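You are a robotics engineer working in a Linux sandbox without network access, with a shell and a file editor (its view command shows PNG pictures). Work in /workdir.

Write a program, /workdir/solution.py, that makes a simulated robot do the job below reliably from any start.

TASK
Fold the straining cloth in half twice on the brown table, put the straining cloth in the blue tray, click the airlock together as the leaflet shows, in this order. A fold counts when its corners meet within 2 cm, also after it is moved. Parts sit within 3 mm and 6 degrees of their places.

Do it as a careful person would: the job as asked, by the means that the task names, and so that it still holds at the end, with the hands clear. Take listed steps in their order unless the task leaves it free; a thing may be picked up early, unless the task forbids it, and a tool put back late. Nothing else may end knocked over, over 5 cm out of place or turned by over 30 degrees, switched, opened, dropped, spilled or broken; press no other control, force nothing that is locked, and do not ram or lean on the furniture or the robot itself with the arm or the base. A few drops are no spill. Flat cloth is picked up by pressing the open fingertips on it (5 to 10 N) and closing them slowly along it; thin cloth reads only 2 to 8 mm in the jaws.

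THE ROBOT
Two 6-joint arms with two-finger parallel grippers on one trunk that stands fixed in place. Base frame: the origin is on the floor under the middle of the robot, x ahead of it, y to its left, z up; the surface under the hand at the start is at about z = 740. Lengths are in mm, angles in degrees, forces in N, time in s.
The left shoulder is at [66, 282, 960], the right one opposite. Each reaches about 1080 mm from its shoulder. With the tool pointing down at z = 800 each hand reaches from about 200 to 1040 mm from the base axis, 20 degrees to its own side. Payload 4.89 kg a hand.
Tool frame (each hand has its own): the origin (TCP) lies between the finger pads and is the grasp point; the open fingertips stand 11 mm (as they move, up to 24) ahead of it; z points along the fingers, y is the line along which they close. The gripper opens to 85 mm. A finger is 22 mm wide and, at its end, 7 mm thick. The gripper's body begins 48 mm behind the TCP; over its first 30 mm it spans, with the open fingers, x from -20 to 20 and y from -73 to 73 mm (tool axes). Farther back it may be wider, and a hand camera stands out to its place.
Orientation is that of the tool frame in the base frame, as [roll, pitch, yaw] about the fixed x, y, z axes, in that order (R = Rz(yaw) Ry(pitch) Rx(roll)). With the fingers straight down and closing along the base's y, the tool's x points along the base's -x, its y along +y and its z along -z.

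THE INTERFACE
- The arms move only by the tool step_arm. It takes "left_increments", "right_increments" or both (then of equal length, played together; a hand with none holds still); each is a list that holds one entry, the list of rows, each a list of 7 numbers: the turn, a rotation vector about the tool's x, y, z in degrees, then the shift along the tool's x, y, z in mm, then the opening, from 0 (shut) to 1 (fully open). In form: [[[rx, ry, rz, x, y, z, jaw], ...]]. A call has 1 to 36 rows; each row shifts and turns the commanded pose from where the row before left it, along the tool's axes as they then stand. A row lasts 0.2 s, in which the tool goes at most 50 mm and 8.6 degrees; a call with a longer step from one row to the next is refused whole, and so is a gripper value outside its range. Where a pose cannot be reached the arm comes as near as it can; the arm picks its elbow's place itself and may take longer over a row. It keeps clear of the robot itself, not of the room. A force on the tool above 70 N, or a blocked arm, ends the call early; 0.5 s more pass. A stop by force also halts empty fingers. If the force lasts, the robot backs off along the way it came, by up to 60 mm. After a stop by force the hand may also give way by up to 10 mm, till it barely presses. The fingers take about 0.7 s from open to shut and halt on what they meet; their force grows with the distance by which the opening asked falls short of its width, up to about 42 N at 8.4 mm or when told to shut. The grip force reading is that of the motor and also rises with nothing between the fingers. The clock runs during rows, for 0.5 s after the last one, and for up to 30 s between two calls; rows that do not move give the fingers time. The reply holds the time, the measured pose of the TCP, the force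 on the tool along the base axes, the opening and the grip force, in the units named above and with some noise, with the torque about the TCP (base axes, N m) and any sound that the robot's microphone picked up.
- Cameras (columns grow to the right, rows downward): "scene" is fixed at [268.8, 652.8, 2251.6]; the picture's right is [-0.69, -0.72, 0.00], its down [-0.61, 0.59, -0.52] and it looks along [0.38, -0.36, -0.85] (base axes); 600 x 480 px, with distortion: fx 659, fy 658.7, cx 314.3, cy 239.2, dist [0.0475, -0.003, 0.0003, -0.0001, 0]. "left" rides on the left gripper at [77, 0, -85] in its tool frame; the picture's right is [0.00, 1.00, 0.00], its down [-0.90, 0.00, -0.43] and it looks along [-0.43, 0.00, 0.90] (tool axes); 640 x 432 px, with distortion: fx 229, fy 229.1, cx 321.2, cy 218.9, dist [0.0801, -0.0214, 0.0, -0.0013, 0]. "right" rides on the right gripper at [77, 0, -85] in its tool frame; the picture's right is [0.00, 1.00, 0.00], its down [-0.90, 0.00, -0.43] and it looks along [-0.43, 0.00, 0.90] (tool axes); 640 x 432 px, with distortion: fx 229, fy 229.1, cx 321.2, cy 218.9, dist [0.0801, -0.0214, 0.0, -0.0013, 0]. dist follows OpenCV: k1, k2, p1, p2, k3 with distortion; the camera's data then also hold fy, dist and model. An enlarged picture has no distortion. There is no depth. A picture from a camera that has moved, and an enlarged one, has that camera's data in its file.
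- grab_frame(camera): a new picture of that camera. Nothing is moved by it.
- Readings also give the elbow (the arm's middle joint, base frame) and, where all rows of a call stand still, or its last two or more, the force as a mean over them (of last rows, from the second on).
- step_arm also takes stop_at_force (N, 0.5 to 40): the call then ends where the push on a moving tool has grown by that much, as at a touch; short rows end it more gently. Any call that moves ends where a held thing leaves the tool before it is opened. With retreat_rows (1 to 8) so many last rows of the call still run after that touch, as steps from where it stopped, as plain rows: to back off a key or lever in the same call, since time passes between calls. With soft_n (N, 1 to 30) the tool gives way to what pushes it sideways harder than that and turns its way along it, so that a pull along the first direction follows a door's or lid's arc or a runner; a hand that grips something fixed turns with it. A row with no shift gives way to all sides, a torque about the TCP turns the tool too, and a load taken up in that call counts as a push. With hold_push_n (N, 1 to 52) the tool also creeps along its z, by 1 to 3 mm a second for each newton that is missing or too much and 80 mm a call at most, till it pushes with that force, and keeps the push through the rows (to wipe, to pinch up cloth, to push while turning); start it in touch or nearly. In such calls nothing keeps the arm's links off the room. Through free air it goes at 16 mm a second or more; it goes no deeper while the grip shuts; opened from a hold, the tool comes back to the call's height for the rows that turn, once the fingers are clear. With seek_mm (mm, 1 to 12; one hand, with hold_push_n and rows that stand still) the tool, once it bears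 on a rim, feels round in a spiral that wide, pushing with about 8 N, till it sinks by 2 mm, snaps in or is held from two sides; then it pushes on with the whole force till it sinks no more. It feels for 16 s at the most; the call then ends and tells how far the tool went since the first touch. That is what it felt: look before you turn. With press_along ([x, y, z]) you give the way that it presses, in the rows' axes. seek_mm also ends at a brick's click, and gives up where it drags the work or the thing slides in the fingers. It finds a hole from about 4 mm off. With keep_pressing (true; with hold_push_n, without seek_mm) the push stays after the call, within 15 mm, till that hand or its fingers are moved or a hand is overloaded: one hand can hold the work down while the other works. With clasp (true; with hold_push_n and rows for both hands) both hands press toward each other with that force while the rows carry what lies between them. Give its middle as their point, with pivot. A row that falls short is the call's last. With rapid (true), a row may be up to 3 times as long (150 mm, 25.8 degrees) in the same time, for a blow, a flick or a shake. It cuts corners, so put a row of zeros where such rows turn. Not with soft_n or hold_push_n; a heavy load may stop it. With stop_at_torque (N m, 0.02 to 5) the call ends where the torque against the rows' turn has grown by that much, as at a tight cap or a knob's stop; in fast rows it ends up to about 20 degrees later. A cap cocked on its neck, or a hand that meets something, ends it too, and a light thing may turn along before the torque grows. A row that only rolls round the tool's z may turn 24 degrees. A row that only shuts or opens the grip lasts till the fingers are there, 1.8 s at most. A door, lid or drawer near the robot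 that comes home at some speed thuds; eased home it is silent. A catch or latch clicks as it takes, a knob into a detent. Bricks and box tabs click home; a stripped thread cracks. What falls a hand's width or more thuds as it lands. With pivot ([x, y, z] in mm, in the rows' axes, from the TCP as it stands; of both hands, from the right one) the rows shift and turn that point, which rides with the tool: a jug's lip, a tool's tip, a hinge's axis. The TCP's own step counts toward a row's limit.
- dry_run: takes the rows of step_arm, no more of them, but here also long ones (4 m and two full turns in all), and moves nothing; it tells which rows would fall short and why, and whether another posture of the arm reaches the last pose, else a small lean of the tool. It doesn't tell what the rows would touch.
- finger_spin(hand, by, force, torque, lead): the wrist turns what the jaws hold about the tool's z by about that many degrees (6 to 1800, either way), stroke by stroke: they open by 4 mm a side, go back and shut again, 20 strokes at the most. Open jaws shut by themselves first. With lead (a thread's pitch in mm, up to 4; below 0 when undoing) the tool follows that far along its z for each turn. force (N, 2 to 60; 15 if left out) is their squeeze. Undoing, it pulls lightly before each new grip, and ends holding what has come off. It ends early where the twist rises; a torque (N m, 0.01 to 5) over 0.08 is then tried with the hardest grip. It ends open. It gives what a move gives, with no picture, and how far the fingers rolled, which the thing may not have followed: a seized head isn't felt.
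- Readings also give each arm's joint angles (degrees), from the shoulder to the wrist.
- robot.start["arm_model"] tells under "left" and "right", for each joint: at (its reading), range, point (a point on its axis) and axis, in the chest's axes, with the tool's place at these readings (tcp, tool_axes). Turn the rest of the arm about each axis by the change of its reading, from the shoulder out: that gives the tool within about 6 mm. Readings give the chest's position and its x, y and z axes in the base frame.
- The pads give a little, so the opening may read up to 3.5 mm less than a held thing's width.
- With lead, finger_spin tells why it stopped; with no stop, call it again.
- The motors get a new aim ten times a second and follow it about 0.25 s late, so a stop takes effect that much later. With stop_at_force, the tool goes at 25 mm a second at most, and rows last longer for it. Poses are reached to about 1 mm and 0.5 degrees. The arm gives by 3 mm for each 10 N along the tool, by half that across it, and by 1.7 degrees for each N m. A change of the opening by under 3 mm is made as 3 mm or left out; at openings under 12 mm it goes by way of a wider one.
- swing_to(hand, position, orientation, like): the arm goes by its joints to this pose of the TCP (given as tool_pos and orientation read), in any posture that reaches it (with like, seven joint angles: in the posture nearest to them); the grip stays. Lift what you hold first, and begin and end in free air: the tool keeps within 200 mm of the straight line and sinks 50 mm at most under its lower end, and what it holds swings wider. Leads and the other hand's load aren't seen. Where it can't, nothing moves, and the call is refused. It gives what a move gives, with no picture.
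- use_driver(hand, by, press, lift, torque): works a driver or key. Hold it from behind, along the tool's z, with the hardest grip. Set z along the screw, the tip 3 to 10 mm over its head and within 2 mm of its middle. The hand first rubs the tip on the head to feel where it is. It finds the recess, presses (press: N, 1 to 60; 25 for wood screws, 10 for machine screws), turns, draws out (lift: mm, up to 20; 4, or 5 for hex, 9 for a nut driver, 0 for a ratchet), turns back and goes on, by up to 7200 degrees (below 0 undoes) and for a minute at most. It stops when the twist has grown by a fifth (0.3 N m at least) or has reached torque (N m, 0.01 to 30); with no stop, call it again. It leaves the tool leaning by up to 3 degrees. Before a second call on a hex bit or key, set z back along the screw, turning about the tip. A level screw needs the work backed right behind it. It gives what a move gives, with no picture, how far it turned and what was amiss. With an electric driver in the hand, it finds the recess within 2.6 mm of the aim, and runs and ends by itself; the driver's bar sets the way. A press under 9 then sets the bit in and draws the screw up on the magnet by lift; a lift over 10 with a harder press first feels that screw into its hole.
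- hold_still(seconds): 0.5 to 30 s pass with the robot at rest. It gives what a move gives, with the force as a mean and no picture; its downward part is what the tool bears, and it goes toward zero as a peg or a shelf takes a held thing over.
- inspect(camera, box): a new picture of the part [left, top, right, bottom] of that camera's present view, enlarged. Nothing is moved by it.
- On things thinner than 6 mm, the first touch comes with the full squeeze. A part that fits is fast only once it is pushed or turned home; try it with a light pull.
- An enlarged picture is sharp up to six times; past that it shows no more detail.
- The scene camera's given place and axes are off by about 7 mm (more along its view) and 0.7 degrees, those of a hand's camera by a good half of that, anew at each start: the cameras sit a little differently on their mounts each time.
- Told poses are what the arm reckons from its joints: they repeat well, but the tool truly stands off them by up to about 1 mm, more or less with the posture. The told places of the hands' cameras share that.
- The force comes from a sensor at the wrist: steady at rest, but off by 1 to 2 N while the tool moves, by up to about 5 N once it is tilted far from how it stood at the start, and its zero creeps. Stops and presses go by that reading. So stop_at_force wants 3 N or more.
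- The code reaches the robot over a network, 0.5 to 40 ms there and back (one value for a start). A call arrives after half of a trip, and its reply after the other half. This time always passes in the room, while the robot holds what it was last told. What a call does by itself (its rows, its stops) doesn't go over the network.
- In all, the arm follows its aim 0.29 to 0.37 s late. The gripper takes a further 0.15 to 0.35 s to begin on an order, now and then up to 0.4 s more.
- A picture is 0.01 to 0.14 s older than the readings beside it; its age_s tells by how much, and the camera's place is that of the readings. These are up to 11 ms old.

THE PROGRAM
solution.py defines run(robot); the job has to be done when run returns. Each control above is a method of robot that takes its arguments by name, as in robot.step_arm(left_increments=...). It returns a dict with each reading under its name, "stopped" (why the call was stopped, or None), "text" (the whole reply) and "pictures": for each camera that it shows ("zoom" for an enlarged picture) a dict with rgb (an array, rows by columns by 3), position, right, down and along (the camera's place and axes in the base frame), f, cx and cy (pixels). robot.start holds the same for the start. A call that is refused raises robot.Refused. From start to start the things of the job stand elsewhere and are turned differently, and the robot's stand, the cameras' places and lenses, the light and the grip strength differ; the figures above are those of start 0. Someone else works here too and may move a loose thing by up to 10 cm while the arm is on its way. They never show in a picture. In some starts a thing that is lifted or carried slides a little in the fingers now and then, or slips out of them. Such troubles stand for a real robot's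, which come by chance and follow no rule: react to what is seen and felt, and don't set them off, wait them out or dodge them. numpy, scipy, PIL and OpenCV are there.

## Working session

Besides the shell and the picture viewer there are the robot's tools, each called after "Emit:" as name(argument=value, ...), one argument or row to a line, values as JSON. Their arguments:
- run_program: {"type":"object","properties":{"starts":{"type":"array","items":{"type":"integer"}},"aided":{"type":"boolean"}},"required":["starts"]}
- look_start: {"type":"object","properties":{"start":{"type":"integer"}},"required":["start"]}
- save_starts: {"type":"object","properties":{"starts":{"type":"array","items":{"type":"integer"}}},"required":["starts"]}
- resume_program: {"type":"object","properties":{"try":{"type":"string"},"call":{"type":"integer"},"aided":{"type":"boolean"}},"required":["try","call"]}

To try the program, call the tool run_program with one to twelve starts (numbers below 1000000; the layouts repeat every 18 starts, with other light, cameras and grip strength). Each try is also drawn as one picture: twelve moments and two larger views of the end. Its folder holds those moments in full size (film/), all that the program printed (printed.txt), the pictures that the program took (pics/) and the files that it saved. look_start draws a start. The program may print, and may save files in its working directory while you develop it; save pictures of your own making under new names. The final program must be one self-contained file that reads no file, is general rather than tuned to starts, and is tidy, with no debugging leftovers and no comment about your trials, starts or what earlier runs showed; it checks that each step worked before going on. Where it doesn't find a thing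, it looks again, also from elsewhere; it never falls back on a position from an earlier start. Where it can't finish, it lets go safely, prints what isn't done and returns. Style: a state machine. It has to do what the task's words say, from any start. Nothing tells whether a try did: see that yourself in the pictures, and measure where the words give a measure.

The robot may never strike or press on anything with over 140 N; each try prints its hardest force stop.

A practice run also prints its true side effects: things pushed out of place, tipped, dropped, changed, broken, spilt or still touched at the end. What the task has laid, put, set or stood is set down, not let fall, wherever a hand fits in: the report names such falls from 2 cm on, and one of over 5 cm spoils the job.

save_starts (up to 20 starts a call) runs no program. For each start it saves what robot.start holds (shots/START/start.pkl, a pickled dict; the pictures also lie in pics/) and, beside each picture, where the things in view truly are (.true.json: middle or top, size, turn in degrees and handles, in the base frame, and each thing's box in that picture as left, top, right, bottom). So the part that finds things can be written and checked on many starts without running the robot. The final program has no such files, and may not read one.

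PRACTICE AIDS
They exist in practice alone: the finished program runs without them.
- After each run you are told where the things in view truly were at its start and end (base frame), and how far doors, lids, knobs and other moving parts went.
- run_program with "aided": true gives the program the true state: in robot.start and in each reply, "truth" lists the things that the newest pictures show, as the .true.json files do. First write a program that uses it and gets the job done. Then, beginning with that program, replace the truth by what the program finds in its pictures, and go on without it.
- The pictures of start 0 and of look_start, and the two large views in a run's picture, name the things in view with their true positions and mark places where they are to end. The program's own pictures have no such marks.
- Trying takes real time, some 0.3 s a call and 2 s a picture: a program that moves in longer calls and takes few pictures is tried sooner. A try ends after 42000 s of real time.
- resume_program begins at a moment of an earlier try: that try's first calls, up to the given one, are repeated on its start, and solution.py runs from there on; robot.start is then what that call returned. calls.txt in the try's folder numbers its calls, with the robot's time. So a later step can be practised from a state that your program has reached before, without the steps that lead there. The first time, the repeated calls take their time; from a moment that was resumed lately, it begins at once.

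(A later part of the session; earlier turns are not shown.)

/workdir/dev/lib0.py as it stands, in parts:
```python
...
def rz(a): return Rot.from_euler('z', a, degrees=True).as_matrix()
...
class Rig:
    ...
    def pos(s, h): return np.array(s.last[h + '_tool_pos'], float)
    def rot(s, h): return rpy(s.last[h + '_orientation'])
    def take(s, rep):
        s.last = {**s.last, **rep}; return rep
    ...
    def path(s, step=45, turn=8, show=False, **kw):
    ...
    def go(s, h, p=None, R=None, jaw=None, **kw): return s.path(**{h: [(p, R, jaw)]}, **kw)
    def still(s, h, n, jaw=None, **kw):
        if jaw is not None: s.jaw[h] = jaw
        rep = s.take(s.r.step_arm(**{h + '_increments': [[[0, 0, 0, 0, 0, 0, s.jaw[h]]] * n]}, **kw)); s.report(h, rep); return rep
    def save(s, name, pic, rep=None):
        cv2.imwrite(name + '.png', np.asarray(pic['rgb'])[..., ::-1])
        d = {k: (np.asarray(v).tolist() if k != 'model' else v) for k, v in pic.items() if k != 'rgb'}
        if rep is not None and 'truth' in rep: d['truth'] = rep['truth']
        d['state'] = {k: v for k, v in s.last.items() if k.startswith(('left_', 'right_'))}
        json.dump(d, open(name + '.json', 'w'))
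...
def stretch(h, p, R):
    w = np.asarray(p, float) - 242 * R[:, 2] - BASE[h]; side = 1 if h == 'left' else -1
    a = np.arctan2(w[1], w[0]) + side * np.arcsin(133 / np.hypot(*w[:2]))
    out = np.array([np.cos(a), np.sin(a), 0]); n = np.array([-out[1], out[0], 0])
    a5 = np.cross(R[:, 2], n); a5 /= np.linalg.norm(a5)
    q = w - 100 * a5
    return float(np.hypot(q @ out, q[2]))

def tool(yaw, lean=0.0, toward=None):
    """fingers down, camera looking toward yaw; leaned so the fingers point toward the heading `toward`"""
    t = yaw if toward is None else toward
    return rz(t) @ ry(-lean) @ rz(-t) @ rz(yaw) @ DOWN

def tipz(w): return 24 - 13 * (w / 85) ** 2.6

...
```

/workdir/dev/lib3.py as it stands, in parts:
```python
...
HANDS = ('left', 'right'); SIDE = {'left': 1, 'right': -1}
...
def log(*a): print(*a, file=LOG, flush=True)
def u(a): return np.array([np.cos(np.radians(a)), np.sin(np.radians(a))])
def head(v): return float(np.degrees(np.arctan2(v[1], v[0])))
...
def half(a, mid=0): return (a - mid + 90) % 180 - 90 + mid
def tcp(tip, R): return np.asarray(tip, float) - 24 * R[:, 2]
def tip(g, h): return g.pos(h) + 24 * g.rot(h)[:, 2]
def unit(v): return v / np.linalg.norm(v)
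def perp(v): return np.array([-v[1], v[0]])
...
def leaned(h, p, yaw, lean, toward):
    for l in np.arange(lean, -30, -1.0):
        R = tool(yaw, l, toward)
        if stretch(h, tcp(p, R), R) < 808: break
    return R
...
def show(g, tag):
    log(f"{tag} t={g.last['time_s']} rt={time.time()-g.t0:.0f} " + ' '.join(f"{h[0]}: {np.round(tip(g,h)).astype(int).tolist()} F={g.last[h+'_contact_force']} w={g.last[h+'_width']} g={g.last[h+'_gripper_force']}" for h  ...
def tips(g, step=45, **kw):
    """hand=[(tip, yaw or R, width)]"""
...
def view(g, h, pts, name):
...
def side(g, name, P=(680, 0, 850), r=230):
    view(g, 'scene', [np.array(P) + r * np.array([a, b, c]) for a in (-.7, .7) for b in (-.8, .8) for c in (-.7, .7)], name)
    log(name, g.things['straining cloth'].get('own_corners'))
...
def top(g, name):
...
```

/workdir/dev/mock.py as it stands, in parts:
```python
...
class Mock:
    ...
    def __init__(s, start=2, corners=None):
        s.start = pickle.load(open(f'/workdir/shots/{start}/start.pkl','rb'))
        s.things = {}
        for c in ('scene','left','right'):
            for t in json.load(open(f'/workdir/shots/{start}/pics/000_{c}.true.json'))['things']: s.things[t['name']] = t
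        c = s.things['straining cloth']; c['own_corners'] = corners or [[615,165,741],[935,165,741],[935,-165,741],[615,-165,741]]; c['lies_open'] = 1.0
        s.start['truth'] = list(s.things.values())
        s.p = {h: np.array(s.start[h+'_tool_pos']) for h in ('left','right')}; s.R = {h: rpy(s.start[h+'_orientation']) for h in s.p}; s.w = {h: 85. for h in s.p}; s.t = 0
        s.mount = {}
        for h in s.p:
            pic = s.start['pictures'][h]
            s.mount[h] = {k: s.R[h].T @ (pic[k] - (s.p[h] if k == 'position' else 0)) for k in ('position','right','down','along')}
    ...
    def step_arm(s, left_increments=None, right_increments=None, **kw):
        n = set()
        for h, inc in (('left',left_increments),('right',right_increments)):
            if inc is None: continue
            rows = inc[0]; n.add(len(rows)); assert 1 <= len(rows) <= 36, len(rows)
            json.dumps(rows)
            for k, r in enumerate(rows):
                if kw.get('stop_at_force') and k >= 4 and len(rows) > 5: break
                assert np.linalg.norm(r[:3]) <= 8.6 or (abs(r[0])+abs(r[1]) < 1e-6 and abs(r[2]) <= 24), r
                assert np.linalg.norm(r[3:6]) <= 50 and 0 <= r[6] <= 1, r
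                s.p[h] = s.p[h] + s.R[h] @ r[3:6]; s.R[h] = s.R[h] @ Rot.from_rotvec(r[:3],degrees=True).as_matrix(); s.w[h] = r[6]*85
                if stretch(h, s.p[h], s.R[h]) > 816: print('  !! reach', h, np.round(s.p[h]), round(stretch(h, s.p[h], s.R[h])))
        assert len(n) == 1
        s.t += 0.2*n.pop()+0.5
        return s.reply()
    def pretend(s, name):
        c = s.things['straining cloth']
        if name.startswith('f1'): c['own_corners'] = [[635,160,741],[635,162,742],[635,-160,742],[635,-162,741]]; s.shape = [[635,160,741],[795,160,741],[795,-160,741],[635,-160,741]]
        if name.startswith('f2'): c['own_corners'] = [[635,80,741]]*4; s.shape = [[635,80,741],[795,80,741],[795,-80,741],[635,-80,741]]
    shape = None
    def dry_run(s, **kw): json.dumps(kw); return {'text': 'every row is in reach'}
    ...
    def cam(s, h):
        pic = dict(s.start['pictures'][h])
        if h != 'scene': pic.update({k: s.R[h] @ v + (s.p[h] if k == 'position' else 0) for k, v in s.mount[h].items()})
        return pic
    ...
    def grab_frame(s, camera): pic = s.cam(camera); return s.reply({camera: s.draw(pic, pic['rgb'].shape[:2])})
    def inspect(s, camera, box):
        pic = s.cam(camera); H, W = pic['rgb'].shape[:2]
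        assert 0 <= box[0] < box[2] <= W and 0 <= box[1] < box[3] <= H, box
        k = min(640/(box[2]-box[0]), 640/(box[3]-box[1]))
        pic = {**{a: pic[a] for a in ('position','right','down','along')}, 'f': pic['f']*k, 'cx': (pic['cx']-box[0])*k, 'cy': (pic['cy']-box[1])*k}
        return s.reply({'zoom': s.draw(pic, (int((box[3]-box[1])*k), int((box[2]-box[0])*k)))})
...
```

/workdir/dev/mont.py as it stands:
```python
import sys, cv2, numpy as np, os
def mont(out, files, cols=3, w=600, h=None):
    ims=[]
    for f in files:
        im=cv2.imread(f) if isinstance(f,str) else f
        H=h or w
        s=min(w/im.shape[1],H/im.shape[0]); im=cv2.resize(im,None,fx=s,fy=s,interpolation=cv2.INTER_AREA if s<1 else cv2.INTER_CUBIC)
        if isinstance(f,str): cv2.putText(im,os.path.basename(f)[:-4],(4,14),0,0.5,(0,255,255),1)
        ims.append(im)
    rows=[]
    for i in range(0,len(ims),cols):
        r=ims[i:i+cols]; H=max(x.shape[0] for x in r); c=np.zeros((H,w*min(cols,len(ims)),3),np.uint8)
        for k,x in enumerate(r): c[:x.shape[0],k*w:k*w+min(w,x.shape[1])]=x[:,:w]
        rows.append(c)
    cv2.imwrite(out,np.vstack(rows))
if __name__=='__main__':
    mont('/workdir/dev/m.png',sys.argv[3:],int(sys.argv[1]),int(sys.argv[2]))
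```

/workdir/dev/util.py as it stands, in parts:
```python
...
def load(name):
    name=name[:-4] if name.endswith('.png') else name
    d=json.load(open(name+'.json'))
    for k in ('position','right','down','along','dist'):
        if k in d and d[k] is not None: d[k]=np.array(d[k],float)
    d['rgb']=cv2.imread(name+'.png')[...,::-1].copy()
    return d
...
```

View /workdir/dev/m.png

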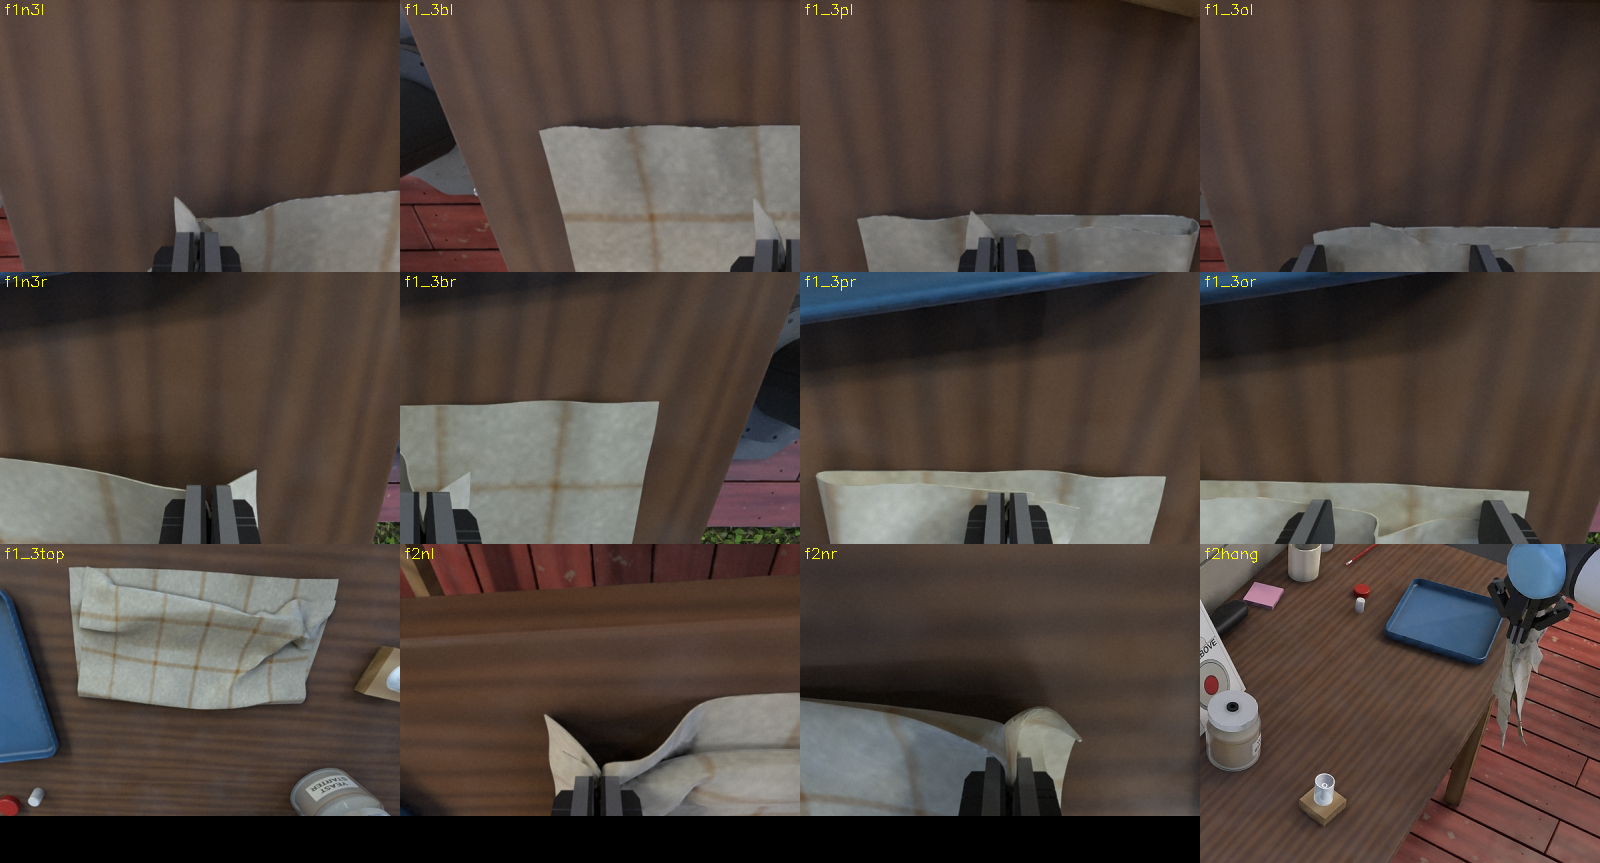

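```bash
cd /workdir; cat > dev/lib4.py <<'E'
SZ, EDGE = 334, 603
def K(g): return np.array(g.things['straining cloth']['own_corners'], float)
def gaps(g, tag):
    k = K(g); D = np.linalg.norm(k[:, None] - k[None], axis=2)
    out = np.round(np.sort(D[np.triu_indices(4, 1)])).astype(int).tolist(); log(tag, 'GAPS', out, 'top', g.things['straining cloth']['top_z']); print(tag, out[:2] if tag[:2] in ('f1', 'ro') else out[-1], end=' '); return out
def begin(robot):
    g = Rig(robot); g.t0 = time.time(); g.things = {t['name']: t for t in robot.start.get('truth', [])}; g.cam = {}
    for k in ('scene',) + HANDS:
        rep = robot.grab_frame(camera=k); p = rep['pictures'][k]; g.things.update({t['name']: t for t in rep.get('truth', [])})
        g.cam[k] = (p, {} if k == 'scene' else {a: g.rot(k).T @ (p[a] - (g.pos(k) if a == 'position' else 0)) for a in ('position', 'right', 'down', 'along')})
    g.jaw = {h: min(1, g.last[h + '_width'] / 85) if g.last[h + '_width'] > 10 else 0.0 for h in HANDS}
    return g
def shot(g, h, name, box=(140, 40, 500, 300)):
    rep = g.r.inspect(camera=h, box=list(box)); g.save(name, rep['pictures']['zoom'], rep); g.things.update({t['name']: t for t in rep.get('truth', [])})
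    log('   ', name, K(g).astype(int).tolist())
def long_rows(g, h, ways):
    p, R = g.pos(h), g.rot(h); out = []
    for p1, R1 in ways:
        out.append([float(v) for v in (*np.degrees(Rot.from_matrix(R.T @ R1).as_rotvec()), *(R.T @ (np.asarray(p1) - p)), 0.5)]); p, R = np.asarray(p1, float), R1
    return [out]
def slide(g, P, yaw, poses, tag, w=56, push=4, layers=1):
    """press at P[h] and carry the points rigidly through poses (centre, turn)"""
    z = 740 + layers - (24 - tipz(w)); c0 = np.mean(list(P.values()), 0)
    tips(g, **{h: [([*((tip(g, h)[:2] + p) / 2), 950], tool(yaw[h] / 2), w)] + [([*p, q], tool(yaw[h]), w) for q in (900, z + 25, z + 8, z + 1)] for h, p in P.items()})
    g.take(g.r.step_arm(**{h + '_increments': [[[0, 0, 0, 0.1 * (-1) ** k, 0, 0, w / 85] for k in range(4)]] for h in P}, hold_push_n=push)); show(g, tag + ' pressed')
    Z = {h: tip(g, h)[2] for h in P}
    tips(g, step=14, turn=6, hold_push_n=push, **{h: [([*(c + rz(a)[:2, :2] @ (p - c0)), Z[h]], tool(yaw[h] + a), None) for c, a in poses] for h, p in P.items()}); show(g, tag + ' slid')
    tips(g, step=25, **{h: [(tip(g, h) + [0, 0, q], g.rot(h), None) for q in (20, 110)] for h in P})
def pitched(g, h, lean, splay=0): return rz(-SIDE[h] * splay * np.sin(np.radians(max(lean, 0)))) @ tool(g.yaw[h], lean, 0)
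def face(g, Y, tag, splay=0, w=64, z=741.5):
    P = lambda h, lean: pitched(g, h, lean, splay)
    tips(g, **{h: [([570, y + SIDE[h] * 25 * (len(Y) - 1), 890], P(h, 0), w), ([535, y + SIDE[h] * 12 * (len(Y) - 1), 830], P(h, 45), w), ([535, y, z], P(h, 86), w), ([580, y, z], P(h, 86), w), ([EDGE - 3 - 11 * np.sin(np.radians(splay)), y, z], P(h, 86), w)] for h, y in Y.items()})
    for h in Y: shot(g, h, f'{tag}a{h[0]}')
    g.take(g.r.step_arm(**{h + '_increments': [[[0, 0, 0, 0, 0, 0, x / 85] for x in (w - 20, 0)]] for h in Y}))
    for h in Y: g.jaw[h] = 0.0
    show(g, tag + ' closed')
    for h in Y: shot(g, h, f'{tag}c{h[0]}')
def carry(g, Y, pts, splay=0, **kw): return tips(g, **{h: [([x, y, 740 + z], pitched(g, h, lean, splay), None) for x, z, lean in pts] for h, y in Y.items()}, **kw)
def guarded(fn):
    def run(robot):
        try: fn(robot)
        except Exception:
            import traceback; log(traceback.format_exc()); print('CRASH', traceback.format_exc()[-(1500 if type(robot).__name__ == 'Mock' else 150):])
    return run
E
cat > dev/e7.py <<'E'
def lower(g, held): k = K(g); return k[[i for i in range(4) if i not in held]][:, :2]
def drape(g, Y, d, held, tag, splay=0):
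    Lb = SZ - d; R = SZ / 2 - d
    carry(g, Y, [(598, 30, 80), (585, 120, 50), (560, 260, 15), (545, Lb + 40, 0)], splay); show(g, tag + ' hangs'); side(g, tag + 'hang', (560, g.yc, 900))
    end = 632 + Lb - 38; c = 632 + SZ / 2
    carry(g, Y, [(545, 80, 0), (590, 32, 0), (760, 35, 0), (end, 85, 0)], splay, step=35)
    carry(g, Y, [(c + R * np.cos(np.radians(a)), .85 * R * np.sin(np.radians(a)), l) for a, l in ((65, 0), (90, 5), (115, 15), (135, 25))], splay, step=25)
    for h in Y: shot(g, h, f'{tag}b{h[0]}', (0, 0, 640, 300))
    low = lower(g, held); r = (Y['left'] - Y['right']) / 2
    if r > 100: low = low[np.argsort(-low[:, 1])]; e = unit(low[0] - low[1]); mid = low.mean(0)
    else: e = u(90); mid = low.mean(0) - g.double * (r + g.inset) * e
    n = -perp(e); P = {h: mid + (d - 2) * n + SIDE[h] * r * e for h in Y}
    way = lambda pts, **kw: tips(g, **{h: [([*(P[h] + a * n), 740 + z], pitched(g, h, l, splay), None) for a, z, l in pts] for h in Y}, **kw)
    way([(18, 50, 42), (3, 24, 50), (0, 14 + (r < 100) * 3, 50)], step=15)
    for h in Y: shot(g, h, f'{tag}p{h[0]}')
    g.take(g.r.step_arm(**{h + '_increments': [[[0, 0, 0, 0, 0, 0, 15 / 85]]] for h in Y})); g.jaw = {h: 15 / 85 for h in HANDS}
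    way([(-42, 18, 50)], step=8); show(g, tag + ' released'); way([(-60, 70, 40), (-60, 170, 0)])
def flip(g, Y, d, held, tag, splay):
    R = SZ / 2 - d
    carry(g, Y, [(596, 14, 84), (540, 50, 75), (500, 85, 60)], splay, step=25); c = 625
    carry(g, Y, [(c + R * np.cos(np.radians(a)), .9 * R * np.sin(np.radians(a)), l) for a, l in ((120, 40), (90, 15), (65, 0))], splay, step=25)
    for h in Y: shot(g, h, f'{tag}b{h[0]}', (0, 0, 640, 300))
    low = lower(g, held); r = (Y['left'] - Y['right']) / 2; mid = low.mean(0) - g.double * (r + g.inset) * u(90)
    P = {h: mid - [d - 2, 0] + SIDE[h] * r * u(90) for h in Y}
    lean = min(np.degrees(np.arcsin(-leaned(h, [*P[h], 750], g.yaw[h], 25, 180)[0, 2])) for h in Y); log('lean back', lean)
    way = lambda pts, **kw: tips(g, **{h: [([P[h][0] + a, P[h][1], 740 + z], pitched(g, h, -l * lean), None) for a, z, l in pts] for h in Y}, **kw)
    way([(-22, 62, .5), (-4, 26, .9), (0, 13, 1)], step=15)
    for h in Y: shot(g, h, f'{tag}p{h[0]}')
    g.take(g.r.step_arm(**{h + '_increments': [[[0, 0, 0, 0, 0, 0, 22 / 85]]] for h in Y})); g.jaw = {h: 22 / 85 for h in HANDS}
    way([(14, 17, 1), (24, 40, .6)], step=8); show(g, tag + ' released'); way([(0, 160, 0)])
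def fold1(g):
    k = K(g)[:, :2]; held = list(np.argsort(k[:, 0])[:2]); a, b = k[held][np.argsort(-k[held][:, 1])]; e = unit(a - b); n = -perp(e); L = np.linalg.norm(a - b)
    slide(g, {'left': a + 48 * n - 50 * e, 'right': b + 48 * n + 50 * e}, {h: head(n) for h in HANDS}, [(np.array([EDGE - g.O + 48, g.yc]), -head(n))], 'tow1')
    g.yaw = {'left': 90, 'right': 90}; Y = {h: g.yc + SIDE[h] * (L / 2 - 15) for h in HANDS}
    face(g, Y, 'g1'); drape(g, Y, g.O - 3, held, 'f1')
def box(S):
    (cx, cy), (s0, s1), ang = cv2.minAreaRect(S.c.astype(np.float32)); return np.array([cx, cy]), (s0, s1), ang
def turn_strip(g, S):
    c, (s0, s1), ang = box(S); n = u(half(ang if s0 < s1 else ang + 90)); e = perp(n); log('strip', c, s0, s1, head(n)); T = 90 - head(n)
    poses = [(np.array([EDGE - 10 + 167 * np.sin(np.radians(a)) + 84 * np.cos(np.radians(a)), c[1] + (g.y2 - c[1]) * a / 90]), T * a / 90) for a in range(15, 91, 15)]
    poses[-1] = (np.array([EDGE + 8 + 167, g.y2]), T)
    slide(g, {'left': c + 112 * e + 22 * n, 'right': c - 112 * e - 38 * n}, {'left': -20, 'right': -20}, poses, 'turn', layers=2)
def fold2(g, S, how):
    c, (s0, s1), ang = box(S); n = u(half(ang if s0 > s1 else ang + 90)); e = perp(n); k = K(g)[:, :2]; held = list(np.argsort(k[:, 0])[:2])
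    near = S.c[(S.c - c) @ n < -100]; t = (near - c) @ e; lo, hi = np.percentile(t, [2, 98]); end = c + ((k[held].mean(0) - c) @ n) * n + (lo + hi) / 2 * e; width = hi - lo
    g.double = np.sign((k[held].mean(0) - end) @ e); log('end', end, width, g.double)
    slide(g, {'right': end + 48 * n}, {'right': head(n)}, [(np.array([EDGE - g.O + 48, g.y2]), -head(n))], 'tow2', w=85, layers=2)
    tips(g, right=[([620, g.y2 - 150, 920], tool(45), None)])
    g.yaw = {'left': -90, 'right': 90}; g.inset = 18; Y = {h: g.y2 + SIDE[h] * (width / 2 - g.inset) for h in HANDS}
    for splay in (0, 8, 16, 24):
        text = g.r.dry_run(**{h + '_increments': long_rows(g, h, [(tcp(p, pitched(g, h, l, splay)), pitched(g, h, l, splay)) for p, l in (([570, Y[h] + SIDE[h] * 25, 890], 0), ([535, Y[h], 830], 45), ([535, Y[h], 741], 86), ([600, Y[h], 741], 86), ([500, Y[h], 825], 60))]) for h in HANDS})['text']; log('dry', splay, text[:200])
        if 'every row' in text: break
    face(g, Y, 'g2', splay); how(g, Y, g.O - 3 - 11 * np.sin(np.radians(splay)), held, 'f2', splay)
def transfer(g, S):
    c, _, ang = box(S); n = u((ang + 45) % 90 - 45); end = c + np.percentile((S.c - c) @ n, 3) * n
    slide(g, {'right': end + 60 * n}, {'right': head(n)}, [(np.array([EDGE - g.O - 4 + 60, g.y2]), -head(n))], 'tow3', w=85, layers=5)
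    g.yaw = {'right': 90}; Y = {'right': g.y2}; face(g, Y, 'g3', z=743)
    carry(g, Y, [(598, 30, 80), (600, 100, 45), (620, 190, 0)], step=30); side(g, 'thang', (620, g.y2, 850), 150)
    T = g.things.get('blue tray') or g.things['tray']; tc = np.array(T.get('centre', T.get('top'))[:2]); ta = (T['yaw'] + 45) % 90 - 45; n = u(ta)
    way = lambda pts, **kw: tips(g, right=[([*(tc + a * n), 740 + z], rz(ta) @ tool(90, -l, 0), None) for a, z, l in pts], **kw)
    way([(-160, 190, 0), (-150, 90, 0), (-100, 50, 0), (10, 40, 0), (60, 24, 8), (60, 18, 8)], step=28); shot(g, 'right', 'tp')
    g.still('right', 1, 30 / 85); way([(68, 22, 8), (72, 60, 0)], step=10)
    g.go('right', [tc[0] + 20, tc[1], 1000], tool(0)); view(g, 'right', [[tc[0] + a, tc[1] + b, 740] for a in (-150, 150) for b in (-150, 150)], 'ttop'); gaps(g, 'tray'); log(K(g).tolist())
@guarded
def run(robot):
    g = begin(robot); g.yc = 15; g.y2 = 0; g.O = 26
    fold1(g); S = top(g, 'f1top')
    if gaps(g, 'f1')[1] > 45: return
    turn_strip(g, S); S = top(g, 'rotop')
    if gaps(g, 'rot')[1] > 45: return
    fold2(g, S, flip); S = top(g, 'f2top')
    if gaps(g, 'f2')[-1] > 60: return
    transfer(g, S)
E
python3 - <<'E'
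s=open('/workdir/dev/mock.py').read()
if "'ro'" not in s:
    s=s.replace("        if name.startswith('f2')","        if name.startswith('ro'): c['own_corners'] = [[612,-80,741],[613,-81,742],[945,-80,742],[945,-81,741]]; s.shape = [[612,80,741],[945,80,741],[945,-80,741],[612,-80,741]]\n        if name.startswith('f2')")
open('/workdir/dev/mock.py','w').write(s)
E
cat dev/lib0.py dev/lib3.py dev/lib4.py dev/e7.py > solution.py; python3 dev/mock.py 2 2>&1 | uniq | tail -20; tail -3 runs/009_start110/calls.txt
```

```text
rot [1, 2]   !! reach left [936.  62. 781.] 819
  !! reach left [939.  62. 787.] 824
  !! reach left [941.  62. 792.] 829
  !! reach left [944.  62. 798.] 834
  !! reach left [947.  62. 804.] 839
  !! reach right [936. -63. 781.] 819
  !! reach right [939. -63. 787.] 824
  !! reach right [941. -63. 792.] 829
  !! reach right [944. -63. 798.] 834
  !! reach right [947. -63. 804.] 839
  !! reach left [939.  62. 844.] 841
  !! reach left [932.  62. 884.] 845
  !! reach left [924.  62. 924.] 851
  !! reach right [939. -63. 844.] 841
  !! reach right [932. -63. 884.] 845
  !! reach right [924. -63. 924.] 851
  !! reach left [900.  85. 931.] 823
  !! reach right [909. -62. 937.] 837
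  !! reach right [894. -61. 951.] 824
f2 0 tray 0 
30 84.2 s step_arm
31 87.4 s step_arm
32 87.5 s inspect
```

```bash
cd /workdir; sed -i 's/(540, 50, 75), (500, 85, 60)\]/(555, 50, 75), (525, 85, 60)]/; s/fold2(g, S, flip)/fold2(g, S, flip if robot.start["time_s"] > 85 else drape)/' dev/e7.py; cat dev/lib0.py dev/lib3.py dev/lib4.py dev/e7.py > solution.py; python3 dev/mock.py 2 2>&1 | grep -v '!!' | tail -5
```

```text
f2 0 tray 0 
```

Emit:
resume_program(
  try="009_start110",
  call=32,
  aided=true,
)

```text
start 110: the program ran to its end; ended at 130 s after 27 calls; force stops 0; side effects: none; picture: runs/010_start110/film.png
truly, at the start (base frame, mm): straining cloth middle [805.0, -14.0, 760.0], its own corners [[813.0, 72.0, 741.0], [895.0, 36.0, 754.0], [722.0, -89.0, 741.0], [772.0, 51.0, 749.0]], 26% lying open; brown table top [918.0, -25.0, 740.0], turned -90.0 degrees; tray top [769.0, -320.0, 744.0], turned -83.0 degrees; starter jar middle [935.0, 277.0, 804.0], turned -71.0 degrees; airlock bell middle [957.0, -250.0, 756.0], turned 38.0 degrees; airlock chamber middle [742.0, 295.0, 781.0], turned -11.0 degrees; airlock cap middle [984.0, -310.0, 748.0], turned -1.0 degrees; blue tray middle [769.0, -320.0, 751.0], turned -83.0 degrees; drying block middle [742.0, 295.0, 752.0], turned -101.0 degrees
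truly, at the end (base frame, mm): straining cloth middle [739.0, 11.0, 741.0], its own corners [[579.0, 182.0, 735.0], [845.0, 172.0, 742.0], [847.0, -156.0, 750.0], [578.0, -152.0, 736.0]], 89% lying open; brown table top [918.0, -25.0, 740.0], turned -90.0 degrees; tray top [769.0, -320.0, 744.0], turned -83.0 degrees; starter jar middle [954.0, 288.0, 804.0], turned -61.0 degrees; airlock bell middle [957.0, -250.0, 756.0], turned 38.0 degrees; airlock chamber middle [742.0, 295.0, 781.0], turned -11.0 degrees; airlock cap middle [984.0, -310.0, 748.0], turned -1.0 degrees; drying block middle [742.0, 295.0, 752.0], turned -101.0 degrees; blue tray middle [769.0, -320.0, 751.0], turned -83.0 degrees
f1 [266, 269]
```

Emit:
resume_program(
  try="009_start38",
  call=32,
  aided=true,
)

```text
start 38: the program ran to its end; ended at 121 s after 27 calls; force stops 0; side effects: none; picture: runs/011_start38/film.png
truly, at the start (base frame, mm): straining cloth middle [805.0, -14.0, 760.0], its own corners [[813.0, 72.0, 741.0], [895.0, 36.0, 754.0], [722.0, -89.0, 741.0], [772.0, 51.0, 749.0]], 26% lying open; brown table top [918.0, -25.0, 740.0], turned -90.0 degrees; tray top [769.0, -320.0, 744.0], turned -83.0 degrees; starter jar middle [935.0, 277.0, 804.0], turned -71.0 degrees; airlock bell middle [957.0, -250.0, 756.0], turned 38.0 degrees; airlock chamber middle [742.0, 295.0, 781.0], turned -11.0 degrees; airlock cap middle [984.0, -310.0, 748.0], turned -1.0 degrees; drying block middle [742.0, 295.0, 752.0], turned -101.0 degrees; blue tray middle [769.0, -320.0, 751.0], turned -83.0 degrees
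truly, at the end (base frame, mm): straining cloth middle [738.0, 10.0, 740.0], its own corners [[580.0, 182.0, 732.0], [843.0, 172.0, 743.0], [843.0, -155.0, 755.0], [577.0, -153.0, 737.0]], 88% lying open; brown table top [918.0, -25.0, 740.0], turned -90.0 degrees; tray top [769.0, -320.0, 744.0], turned -83.0 degrees; starter jar middle [955.0, 287.0, 804.0], turned -58.0 degrees; airlock bell middle [957.0, -250.0, 756.0], turned 38.0 degrees; airlock chamber middle [742.0, 295.0, 781.0], turned -11.0 degrees; airlock cap middle [984.0, -310.0, 748.0], turned -1.0 degrees; drying block middle [742.0, 295.0, 752.0], turned -101.0 degrees; blue tray middle [769.0, -320.0, 751.0], turned -83.0 degrees
f1 [263, 267]
```

```bash
cd /workdir; ls -ld --time-style=full-iso runs/01*; for d in runs/01*; do ls -l --time-style=full-iso -tr $d/*.png | awk '{print $7,$9}' | sed -n '1p;$p'; done
```

```text
drwxr-xr-x 4 agent agent 4096 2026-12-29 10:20:54.301950366 +0000 runs/010_start110
drwxr-xr-x 4 agent agent 4096 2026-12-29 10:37:11.877906464 +0000 runs/011_start38
00:00:00.000000000 runs/010_start110/film.png
10:20:20.773951871 runs/010_start110/f1top.png
00:00:00.000000000 runs/011_start38/film.png
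10:36:35.969908077 runs/011_start38/f1top.png
```

```bash
cd /workdir; sed 's/\.0//g' runs/010_start110/log.txt | cut -c1-250 | head -24; R=runs/010_start110; python3 dev/mont.py 4 400 $R/g1al.png $R/g1cl.png $R/g1ar.png $R/g1cr.png
```

```text
tow1 pressed t=92.1 rt=32 l: [684, 139, 737] F=[-0.8, 0.2, 4.6] w=56.4 g=1.4 r: [683, -96, 737] F=[-0.8, 0.3, 3] w=55.9 g=0.6
tow1 slid t=93.8 rt=47 l: [626, 132, 737] F=[1.7, 0.2, 5.2] w=56.4 g=1 r: [626, -102, 737] F=[1.7, 0.5, 4.1] w=56.4 g=0.8
    left hand out of reach, approached as far as the arm can: row 23 (row 23: joint 4 at its end (1 is at the shoulder); short by 7 mm and 3 degrees)
    g1al [[579, 182, 735], [845, 172, 742], [847, -156, 750], [578, -152, 736]]
    g1ar [[579, 182, 735], [845, 172, 742], [847, -156, 750], [578, -152, 736]]
g1 closed t=103.4 rt=82 l: [537, 168, 761] F=[1, 0.6, -2.1] w=0 g=40.7 r: [535, -139, 755] F=[2.1, 0.3, 0.5] w=0 g=36.1
    g1cl [[579, 182, 735], [845, 172, 742], [847, -156, 750], [578, -152, 736]]
    g1cr [[579, 182, 735], [845, 172, 742], [847, -156, 750], [578, -152, 736]]
f1 hangs t=107.8 rt=103 l: [545, 168, 1090] F=[-0.1, -0.2, -0.1] w=0 g=40.1 r: [545, -136, 1091] F=[-0.2, 0.2, -0.5] w=0 g=35.2
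f1hang [[579, 182, 735], [845, 172, 742], [847, -156, 750], [578, -152, 736]]
    f1bl [[579, 182, 735], [845, 172, 742], [847, -156, 750], [578, -152, 736]]
    f1br [[579, 182, 735], [845, 172, 742], [847, -156, 750], [578, -152, 736]]
    f1pl [[579, 182, 735], [845, 172, 742], [847, -156, 750], [578, -152, 736]]
    f1pr [[579, 182, 735], [845, 172, 742], [847, -156, 750], [578, -152, 736]]
f1 released t=124.3 rt=193 l: [824, 160, 758] F=[1.1, 0.4, -2.2] w=14.8 g=0 r: [826, -144, 757] F=[0.9, 0.8, 0.2] w=14.8 g=0.1
f1top [[579, 182, 735], [845, 172, 742], [847, -156, 750], [578, -152, 736]] open 0.89 top 750 area 0.88
   sides [266, 328, 269, 334] diag [432, 420] corners [([882, 173], 90), ([608, 175], 88), ([608, -152], 84), ([879, -161], 86)]
f1 GAPS [266, 269, 328, 334, 420, 432] top 750
```

View /workdir/dev/m.png

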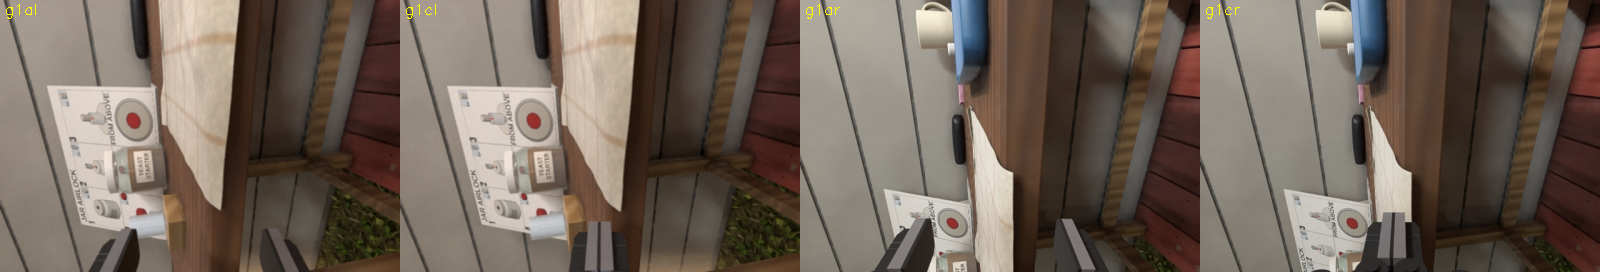

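```bash
cd /workdir; cat > dev/ik.py <<'E'
import numpy as np, pickle
from scipy.spatial.transform import Rotation as Rot
class Arm:
    def __init__(s, start, h):
        m = start['arm_model'][h]; J = m['joints']; s.o = np.array(start['chest position'], float)
        s.q0 = np.array([j['at'] for j in J], float); s.lim = np.array([j['range'] for j in J], float)
        s.P = np.array([j['point'] for j in J], float); s.A = np.array([j['axis'] for j in J], float); s.A /= np.linalg.norm(s.A, axis=1)[:, None]
        s.tcp = np.array(m['tcp'], float); s.R0 = np.array(m['tool_axes'], float).T; s.q = np.array(start[h + '_joint angles'], float)
    def fk(s, q):
        R, t = np.eye(3), np.zeros(3); pts, axs = [], []
        for p, a, d in zip(s.P, s.A, np.radians(q - s.q0)):
            pts.append(R @ p + t + s.o); axs.append(R @ a)
            Kx = np.array([[0, -a[2], a[1]], [a[2], 0, -a[0]], [-a[1], a[0], 0]]); r = np.eye(3) + np.sin(d) * Kx + (1 - np.cos(d)) * Kx @ Kx
            t = t + R @ (p - r @ p); R = R @ r
        return R @ s.tcp + t + s.o, R @ s.R0, np.array(pts), np.array(axs)
    def solve(s, p, R, clip=True):
        q = s.q.copy(); free = s.lim[:, 1] - s.lim[:, 0] > 1
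        for _ in range(40):
            p1, R1, pts, axs = s.fk(q); e = np.r_[p - p1, 200 * Rot.from_matrix(R @ R1.T).as_rotvec()]
            if np.linalg.norm(e) < 0.3: break
            J = np.hstack([np.cross(axs, p1 - pts), 200 * axs]).T * free
            d = np.degrees(J.T @ np.linalg.solve(J @ J.T + 30 * np.eye(6), e)); q = q + d * min(1, 15 / abs(d).max())
            if clip: q = np.clip(q, *s.lim.T)
        s.q = q; return np.linalg.norm(e)
E
python3 - <<'E'
import sys; sys.path.insert(0,'/workdir/dev')
from lib0 import *; from ik import Arm
S=pickle.load(open('/workdir/shots/2/start.pkl','rb'))
print({k:(v if k!='joints' else None) for k,v in S['arm_model']['left'].items()})
for h in ('left','right'): print([j['range'] for j in S['arm_model'][h]['joints']])
print(S['arm_model']['left']['joints'])
for h,sg in (('left',1),('right',-1)):
  for y in (240,150,60,-30):
    for splay in (0,20):
      a=Arm(S,h); out=[]
      for l in (0,30,50,60,70,80,90):
        R=rz(-sg*splay)@tool(-90*sg,l,0); e=a.solve(np.array([590,sg*y,741])-24*R[:,2],R,False); out.append(f"{l}:{a.q[3]:.0f}/{a.q[4]:.0f}/{a.q[5]:.0f}")
      if h=='left': print(h,y,splay,*out)
E
```

```text
{'at': [6.9, 13.53, 0.0, 80.01, 93.48, 89.97, 6.94], 'range': [[-170.0, 170.0], [-95.0, 112.0], [0.0, 0.0], [2.0, 164.0], [-66.0, 273.0], [-170.0, 170.0], [-175.0, 175.0]], 'point': [[60.0, 420.0, 0.0], [43.4, 283.0, 0.0], [43.4, 283.0, 0.0], [157.9, 401.1, 413.2], [546.3, 354.1, 389.0], [531.1, 228.1, 389.0], [630.2, 216.0, 288.9]], 'axis': [[0.0, 0.0, -1.0], [0.1201, 0.9928, 0.0], [0.0, 0.0, 0.0], [0.1201, 0.9928, 0.0], [-0.1201, -0.9928, 0.0], [0.9928, -0.1201, -0.001], [0.0011, 0.0003, 1.0]], 'slides': [False, False, False, False, False, False, False], 'tcp': [630.1, 216.0, 146.9], 'tool_axes': [[-1.0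, -0.0008, 0.0011], [-0.0008, 1.0, -0.0003], [-0.0011, -0.0003, -1.0]]}Traceback (most recent call last):
  File "<stdin>", line 5, in <module>
KeyError: 'joints'
```

```bash
cd /workdir; python3 - <<'E'
s=open('dev/ik.py').read()
s=s.replace("; J = m['joints']","").replace("np.array([j['at'] for j in J], float)","np.array(m['at'], float)").replace("np.array([j['range'] for j in J], float)","np.array(m['range'], float)").replace("np.array([j['point'] for j in J], float)","np.array(m['point'], float)").replace("np.array([j['axis'] for j in J], float); s.A /= np.linalg.norm(s.A, axis=1)[:, None]","np.array(m['axis'], float); s.A /= np.maximum(1e-9, np.linalg.norm(s.A, axis=1))[:, None]")
open('dev/ik.py','w').write(s)
import sys; sys.path.insert(0,'/workdir/dev')
from lib0 import *; from ik import Arm
S=pickle.load(open('/workdir/shots/2/start.pkl','rb'))
print(S['arm_model']['right']['range'])
for h,sg in (('left',1),):
  for y in (240,150,60,-30):
    for splay in (0,20):
      a=Arm(S,h); out=[]
      for l in (0,15,30,50,60,70,80,90):
        R=rz(-sg*splay)@tool(-90*sg,l,0); e=a.solve(np.array([590,sg*y,741])-24*R[:,2],R,False); 
        if l not in (15,): out.append(f"{l}:{a.q[3]:.0f}/{a.q[4]:.0f}/{a.q[5]:.0f}/{a.q[6]:.0f}")
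      print(h,y,splay,*out)
E
```

```text
[[-170.0, 170.0], [-95.0, 112.0], [0.0, 0.0], [2.0, 164.0], [-66.0, 273.0], [-170.0, 170.0], [-175.0, 175.0]]
left 240 0 0:114/145/90/-85 30:133/198/93/-84 50:136/237/96/-85 60:134/254/97/-86 70:130/269/98/-87 80:124/280/99/-88 90:116/290/99/-90
left 240 20 0:114/144/90/-105 30:134/198/80/-107 50:139/238/72/-106 60:137/256/68/-104 70:133/272/64/-100 80:127/284/61/-96 90:120/294/60/-90
left 150 0 0:108/141/90/-76 30:126/192/99/-74 50:128/227/106/-76 60:126/243/109/-78 70:122/258/112/-81 80:116/270/114/-85 90:109/280/115/-90
left 150 20 0:108/141/90/-96 30:128/195/86/-97 50:133/233/83/-96 60:131/251/81/-95 70:128/266/80/-94 80:122/278/79/-92 90:115/287/79/-90
left 60 0 0:99/137/90/-68 30:116/184/103/-66 50:119/216/114/-68 60:117/231/119/-72 70:113/245/123/-77 80:107/258/125/-83 90:99/269/126/-90
left 60 20 0:99/137/90/-88 30:120/189/91/-88 50:124/226/92/-88 60:123/242/93/-88 70:120/257/93/-89 80:114/268/94/-89 90:107/278/94/-90
left -30 0 0:89/132/90/-61 30:105/175/107/-58 50:108/204/120/-62 60:106/218/125/-66 70:102/232/130/-72 80:95/245/134/-80 90:86/258/135/-90
left -30 20 0:89/132/90/-81 30:110/182/96/-80 50:114/216/100/-82 60:113/232/102/-83 70:110/246/103/-85 80:105/258/105/-87 90:97/268/105/-90
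```

```bash
cd /workdir; python3 - <<'E'
s=open('dev/mock.py').read()
s=s.replace("from lib0 import","from ik import Arm\nfrom lib0 import")
s=s.replace("        s.mount = {}\n","        s.mount = {}; s.arm = {h: Arm(s.start, h) for h in s.p}\n")
s=s.replace("""                if stretch(h, s.p[h], s.R[h]) > 816: print('  !! reach', h, np.round(s.p[h]), round(stretch(h, s.p[h], s.R[h])))
""","""                a = s.arm[h]; e = a.solve(s.p[h], s.R[h])
                if e > 2 and h not in warned: warned.add(h); print('  !! short', h, f't={s.t:.0f}', np.round(s.p[h]), round(e), np.round(a.q))
""").replace("        n = set()\n","        n = set(); warned = set()\n")
open('dev/mock.py','w').write(s)
s=open('dev/lib4.py').read()
s=s.replace("P(h, 45), w), ([535, y, z], P(h, 86), w), ([580, y, z], P(h, 86), w), ([EDGE - 3 - 11 * np.sin(np.radians(splay)), y, z], P(h, 86), w)]","P(h, 35), w), ([545, y, z], P(h, 58), w), ([585, y, z], P(h, 62), w), ([EDGE - 3 - 11 * np.sin(np.radians(splay)), y, z], P(h, 62), w)]")
s=s.replace("for x in (w - 20, 0)]","for x in (0,)]")
open('dev/lib4.py','w').write(s)
s=open('dev/e7.py').read()
s=s.replace("(598, 30, 80), (585, 120, 50)","(598, 30, 58), (585, 120, 40)").replace("(596, 14, 84), (555, 50, 75), (525, 85, 60)","(596, 14, 62), (555, 50, 58), (525, 85, 50)").replace("(598, 30, 80), (600, 100, 45)","(598, 30, 58), (600, 100, 35)")
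s=s.replace("830], 45), ([535, Y[h], 741], 86), ([600, Y[h], 741], 86), ([500, Y[h], 825], 60)","830], 35), ([545, Y[h], 741], 58), ([600, Y[h], 741], 62), ([525, Y[h], 825], 50)")
open('dev/e7.py','w').write(s)
E
cat dev/lib0.py dev/lib3.py dev/lib4.py dev/e7.py > solution.py; python3 dev/mock.py 2 2>&1 | tail -25
```

```text
f1 [2, 2]   !! short right t=44 [890. -30. 850.] 25 [ 17.  81.   0.   2.  80.  90. -53.]
rot [1, 2]   !! short left t=65 [905.  62. 849.] 31 [ 15.  81.   0.   2.  80.  90. -75.]
  !! short right t=65 [905. -63. 849.] 30 [ 15.  81.   0.   2.  80.  90. -75.]
  !! short left t=80 [906.  62. 934.] 156 [ 14.  85.   0.   2.  62.  90. -76.]
  !! short right t=80 [906. -63. 934.] 155 [ 14.  85.   0.   2.  62.  90. -76.]
  !! short right t=82 [892. -62. 947.] 145 [ 15.  74.   0.   2.  73.  90. -68.]
f2 0 tray 0 
```

```bash
cd /workdir; python3 - <<'E'
s=open('dev/lib4.py').read()
s=s.replace("def carry(g, Y, pts, splay=0, **kw): return tips(g, **{h: [([x, y, 740 + z], pitched(g, h, lean, splay), None) for x, z, lean in pts] for h, y in Y.items()}, **kw)",
"""def reachy(g, h, p, lean, splay):
    while stretch(h, tcp(p, pitched(g, h, lean, splay)), pitched(g, h, lean, splay)) > 804 and lean < 50: lean += 2
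    return p, pitched(g, h, lean, splay), None
def carry(g, Y, pts, splay=0, **kw): return tips(g, **{h: [reachy(g, h, [x, y, 740 + z], lean, splay) for x, z, lean in pts] for h, y in Y.items()}, **kw)""")
s=s.replace("[(tip(g, h) + [0, 0, q], g.rot(h), None) for q in (20, 110)]","[(tip(g, h) + q, g.rot(h), None) for q in ([0, 0, 20], [-30, 0, 110])]")
open('dev/lib4.py','w').write(s)
E
cat dev/lib0.py dev/lib3.py dev/lib4.py dev/e7.py > solution.py; python3 dev/mock.py 2 2>&1 | tail -25
```

```text
f1 [2, 2] rot [1, 2]   !! short left t=80 [906.  62. 934.] 155 [ 14.  85.   0.   2.  62.  90. -76.]
  !! short right t=80 [906. -63. 934.] 154 [ 14.  85.   0.   2.  62.  90. -76.]
  !! short right t=82 [892. -62. 947.] 145 [ 15.  74.   0.   2.  73.  90. -68.]
f2 0 tray 0 
```

Emit:
resume_program(
  try="009_start110",
  call=32,
  aided=true,
)

```text
start 110: the program ran to its end; ended at 200 s after 73 calls; force stops 0; side effects: none; picture: runs/012_start110/film.png
truly, at the start (base frame, mm): straining cloth middle [805.0, -14.0, 760.0], its own corners [[813.0, 72.0, 741.0], [895.0, 36.0, 754.0], [722.0, -89.0, 741.0], [772.0, 51.0, 749.0]], 26% lying open; brown table top [918.0, -25.0, 740.0], turned -90.0 degrees; tray top [769.0, -320.0, 744.0], turned -83.0 degrees; starter jar middle [935.0, 277.0, 804.0], turned -71.0 degrees; airlock bell middle [957.0, -250.0, 756.0], turned 38.0 degrees; airlock chamber middle [742.0, 295.0, 781.0], turned -11.0 degrees; airlock cap middle [984.0, -310.0, 748.0], turned -1.0 degrees; blue tray middle [769.0, -320.0, 751.0], turned -83.0 degrees; drying block middle [742.0, 295.0, 752.0], turned -101.0 degrees
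truly, at the end (base frame, mm): straining cloth middle [781.0, -317.0, 748.0], its own corners [[706.0, -400.0, 745.0], [731.0, -396.0, 745.0], [707.0, -407.0, 745.0], [709.0, -406.0, 745.0]], 27% lying open; brown table top [918.0, -25.0, 740.0], turned -90.0 degrees; tray top [769.0, -320.0, 744.0], turned -83.0 degrees; starter jar middle [954.0, 288.0, 804.0], turned -61.0 degrees; airlock bell middle [957.0, -250.0, 756.0], turned 38.0 degrees; airlock chamber middle [742.0, 295.0, 781.0], turned -11.0 degrees; airlock cap middle [984.0, -310.0, 748.0], turned -1.0 degrees; blue tray middle [769.0, -320.0, 751.0], turned -83.0 degrees; drying block middle [742.0, 295.0, 752.0], turned -101.0 degrees; pencil middle [1058.0, -475.0, 744.0], turned -99.0 degrees; mug middle [1153.0, -315.0, 787.0], turned -55.0 degrees; pillar candle middle [1173.0, -435.0, 799.0], turned -90.0 degrees
f1 [1, 6] rot [0, 6] f2 19 tray 26
```

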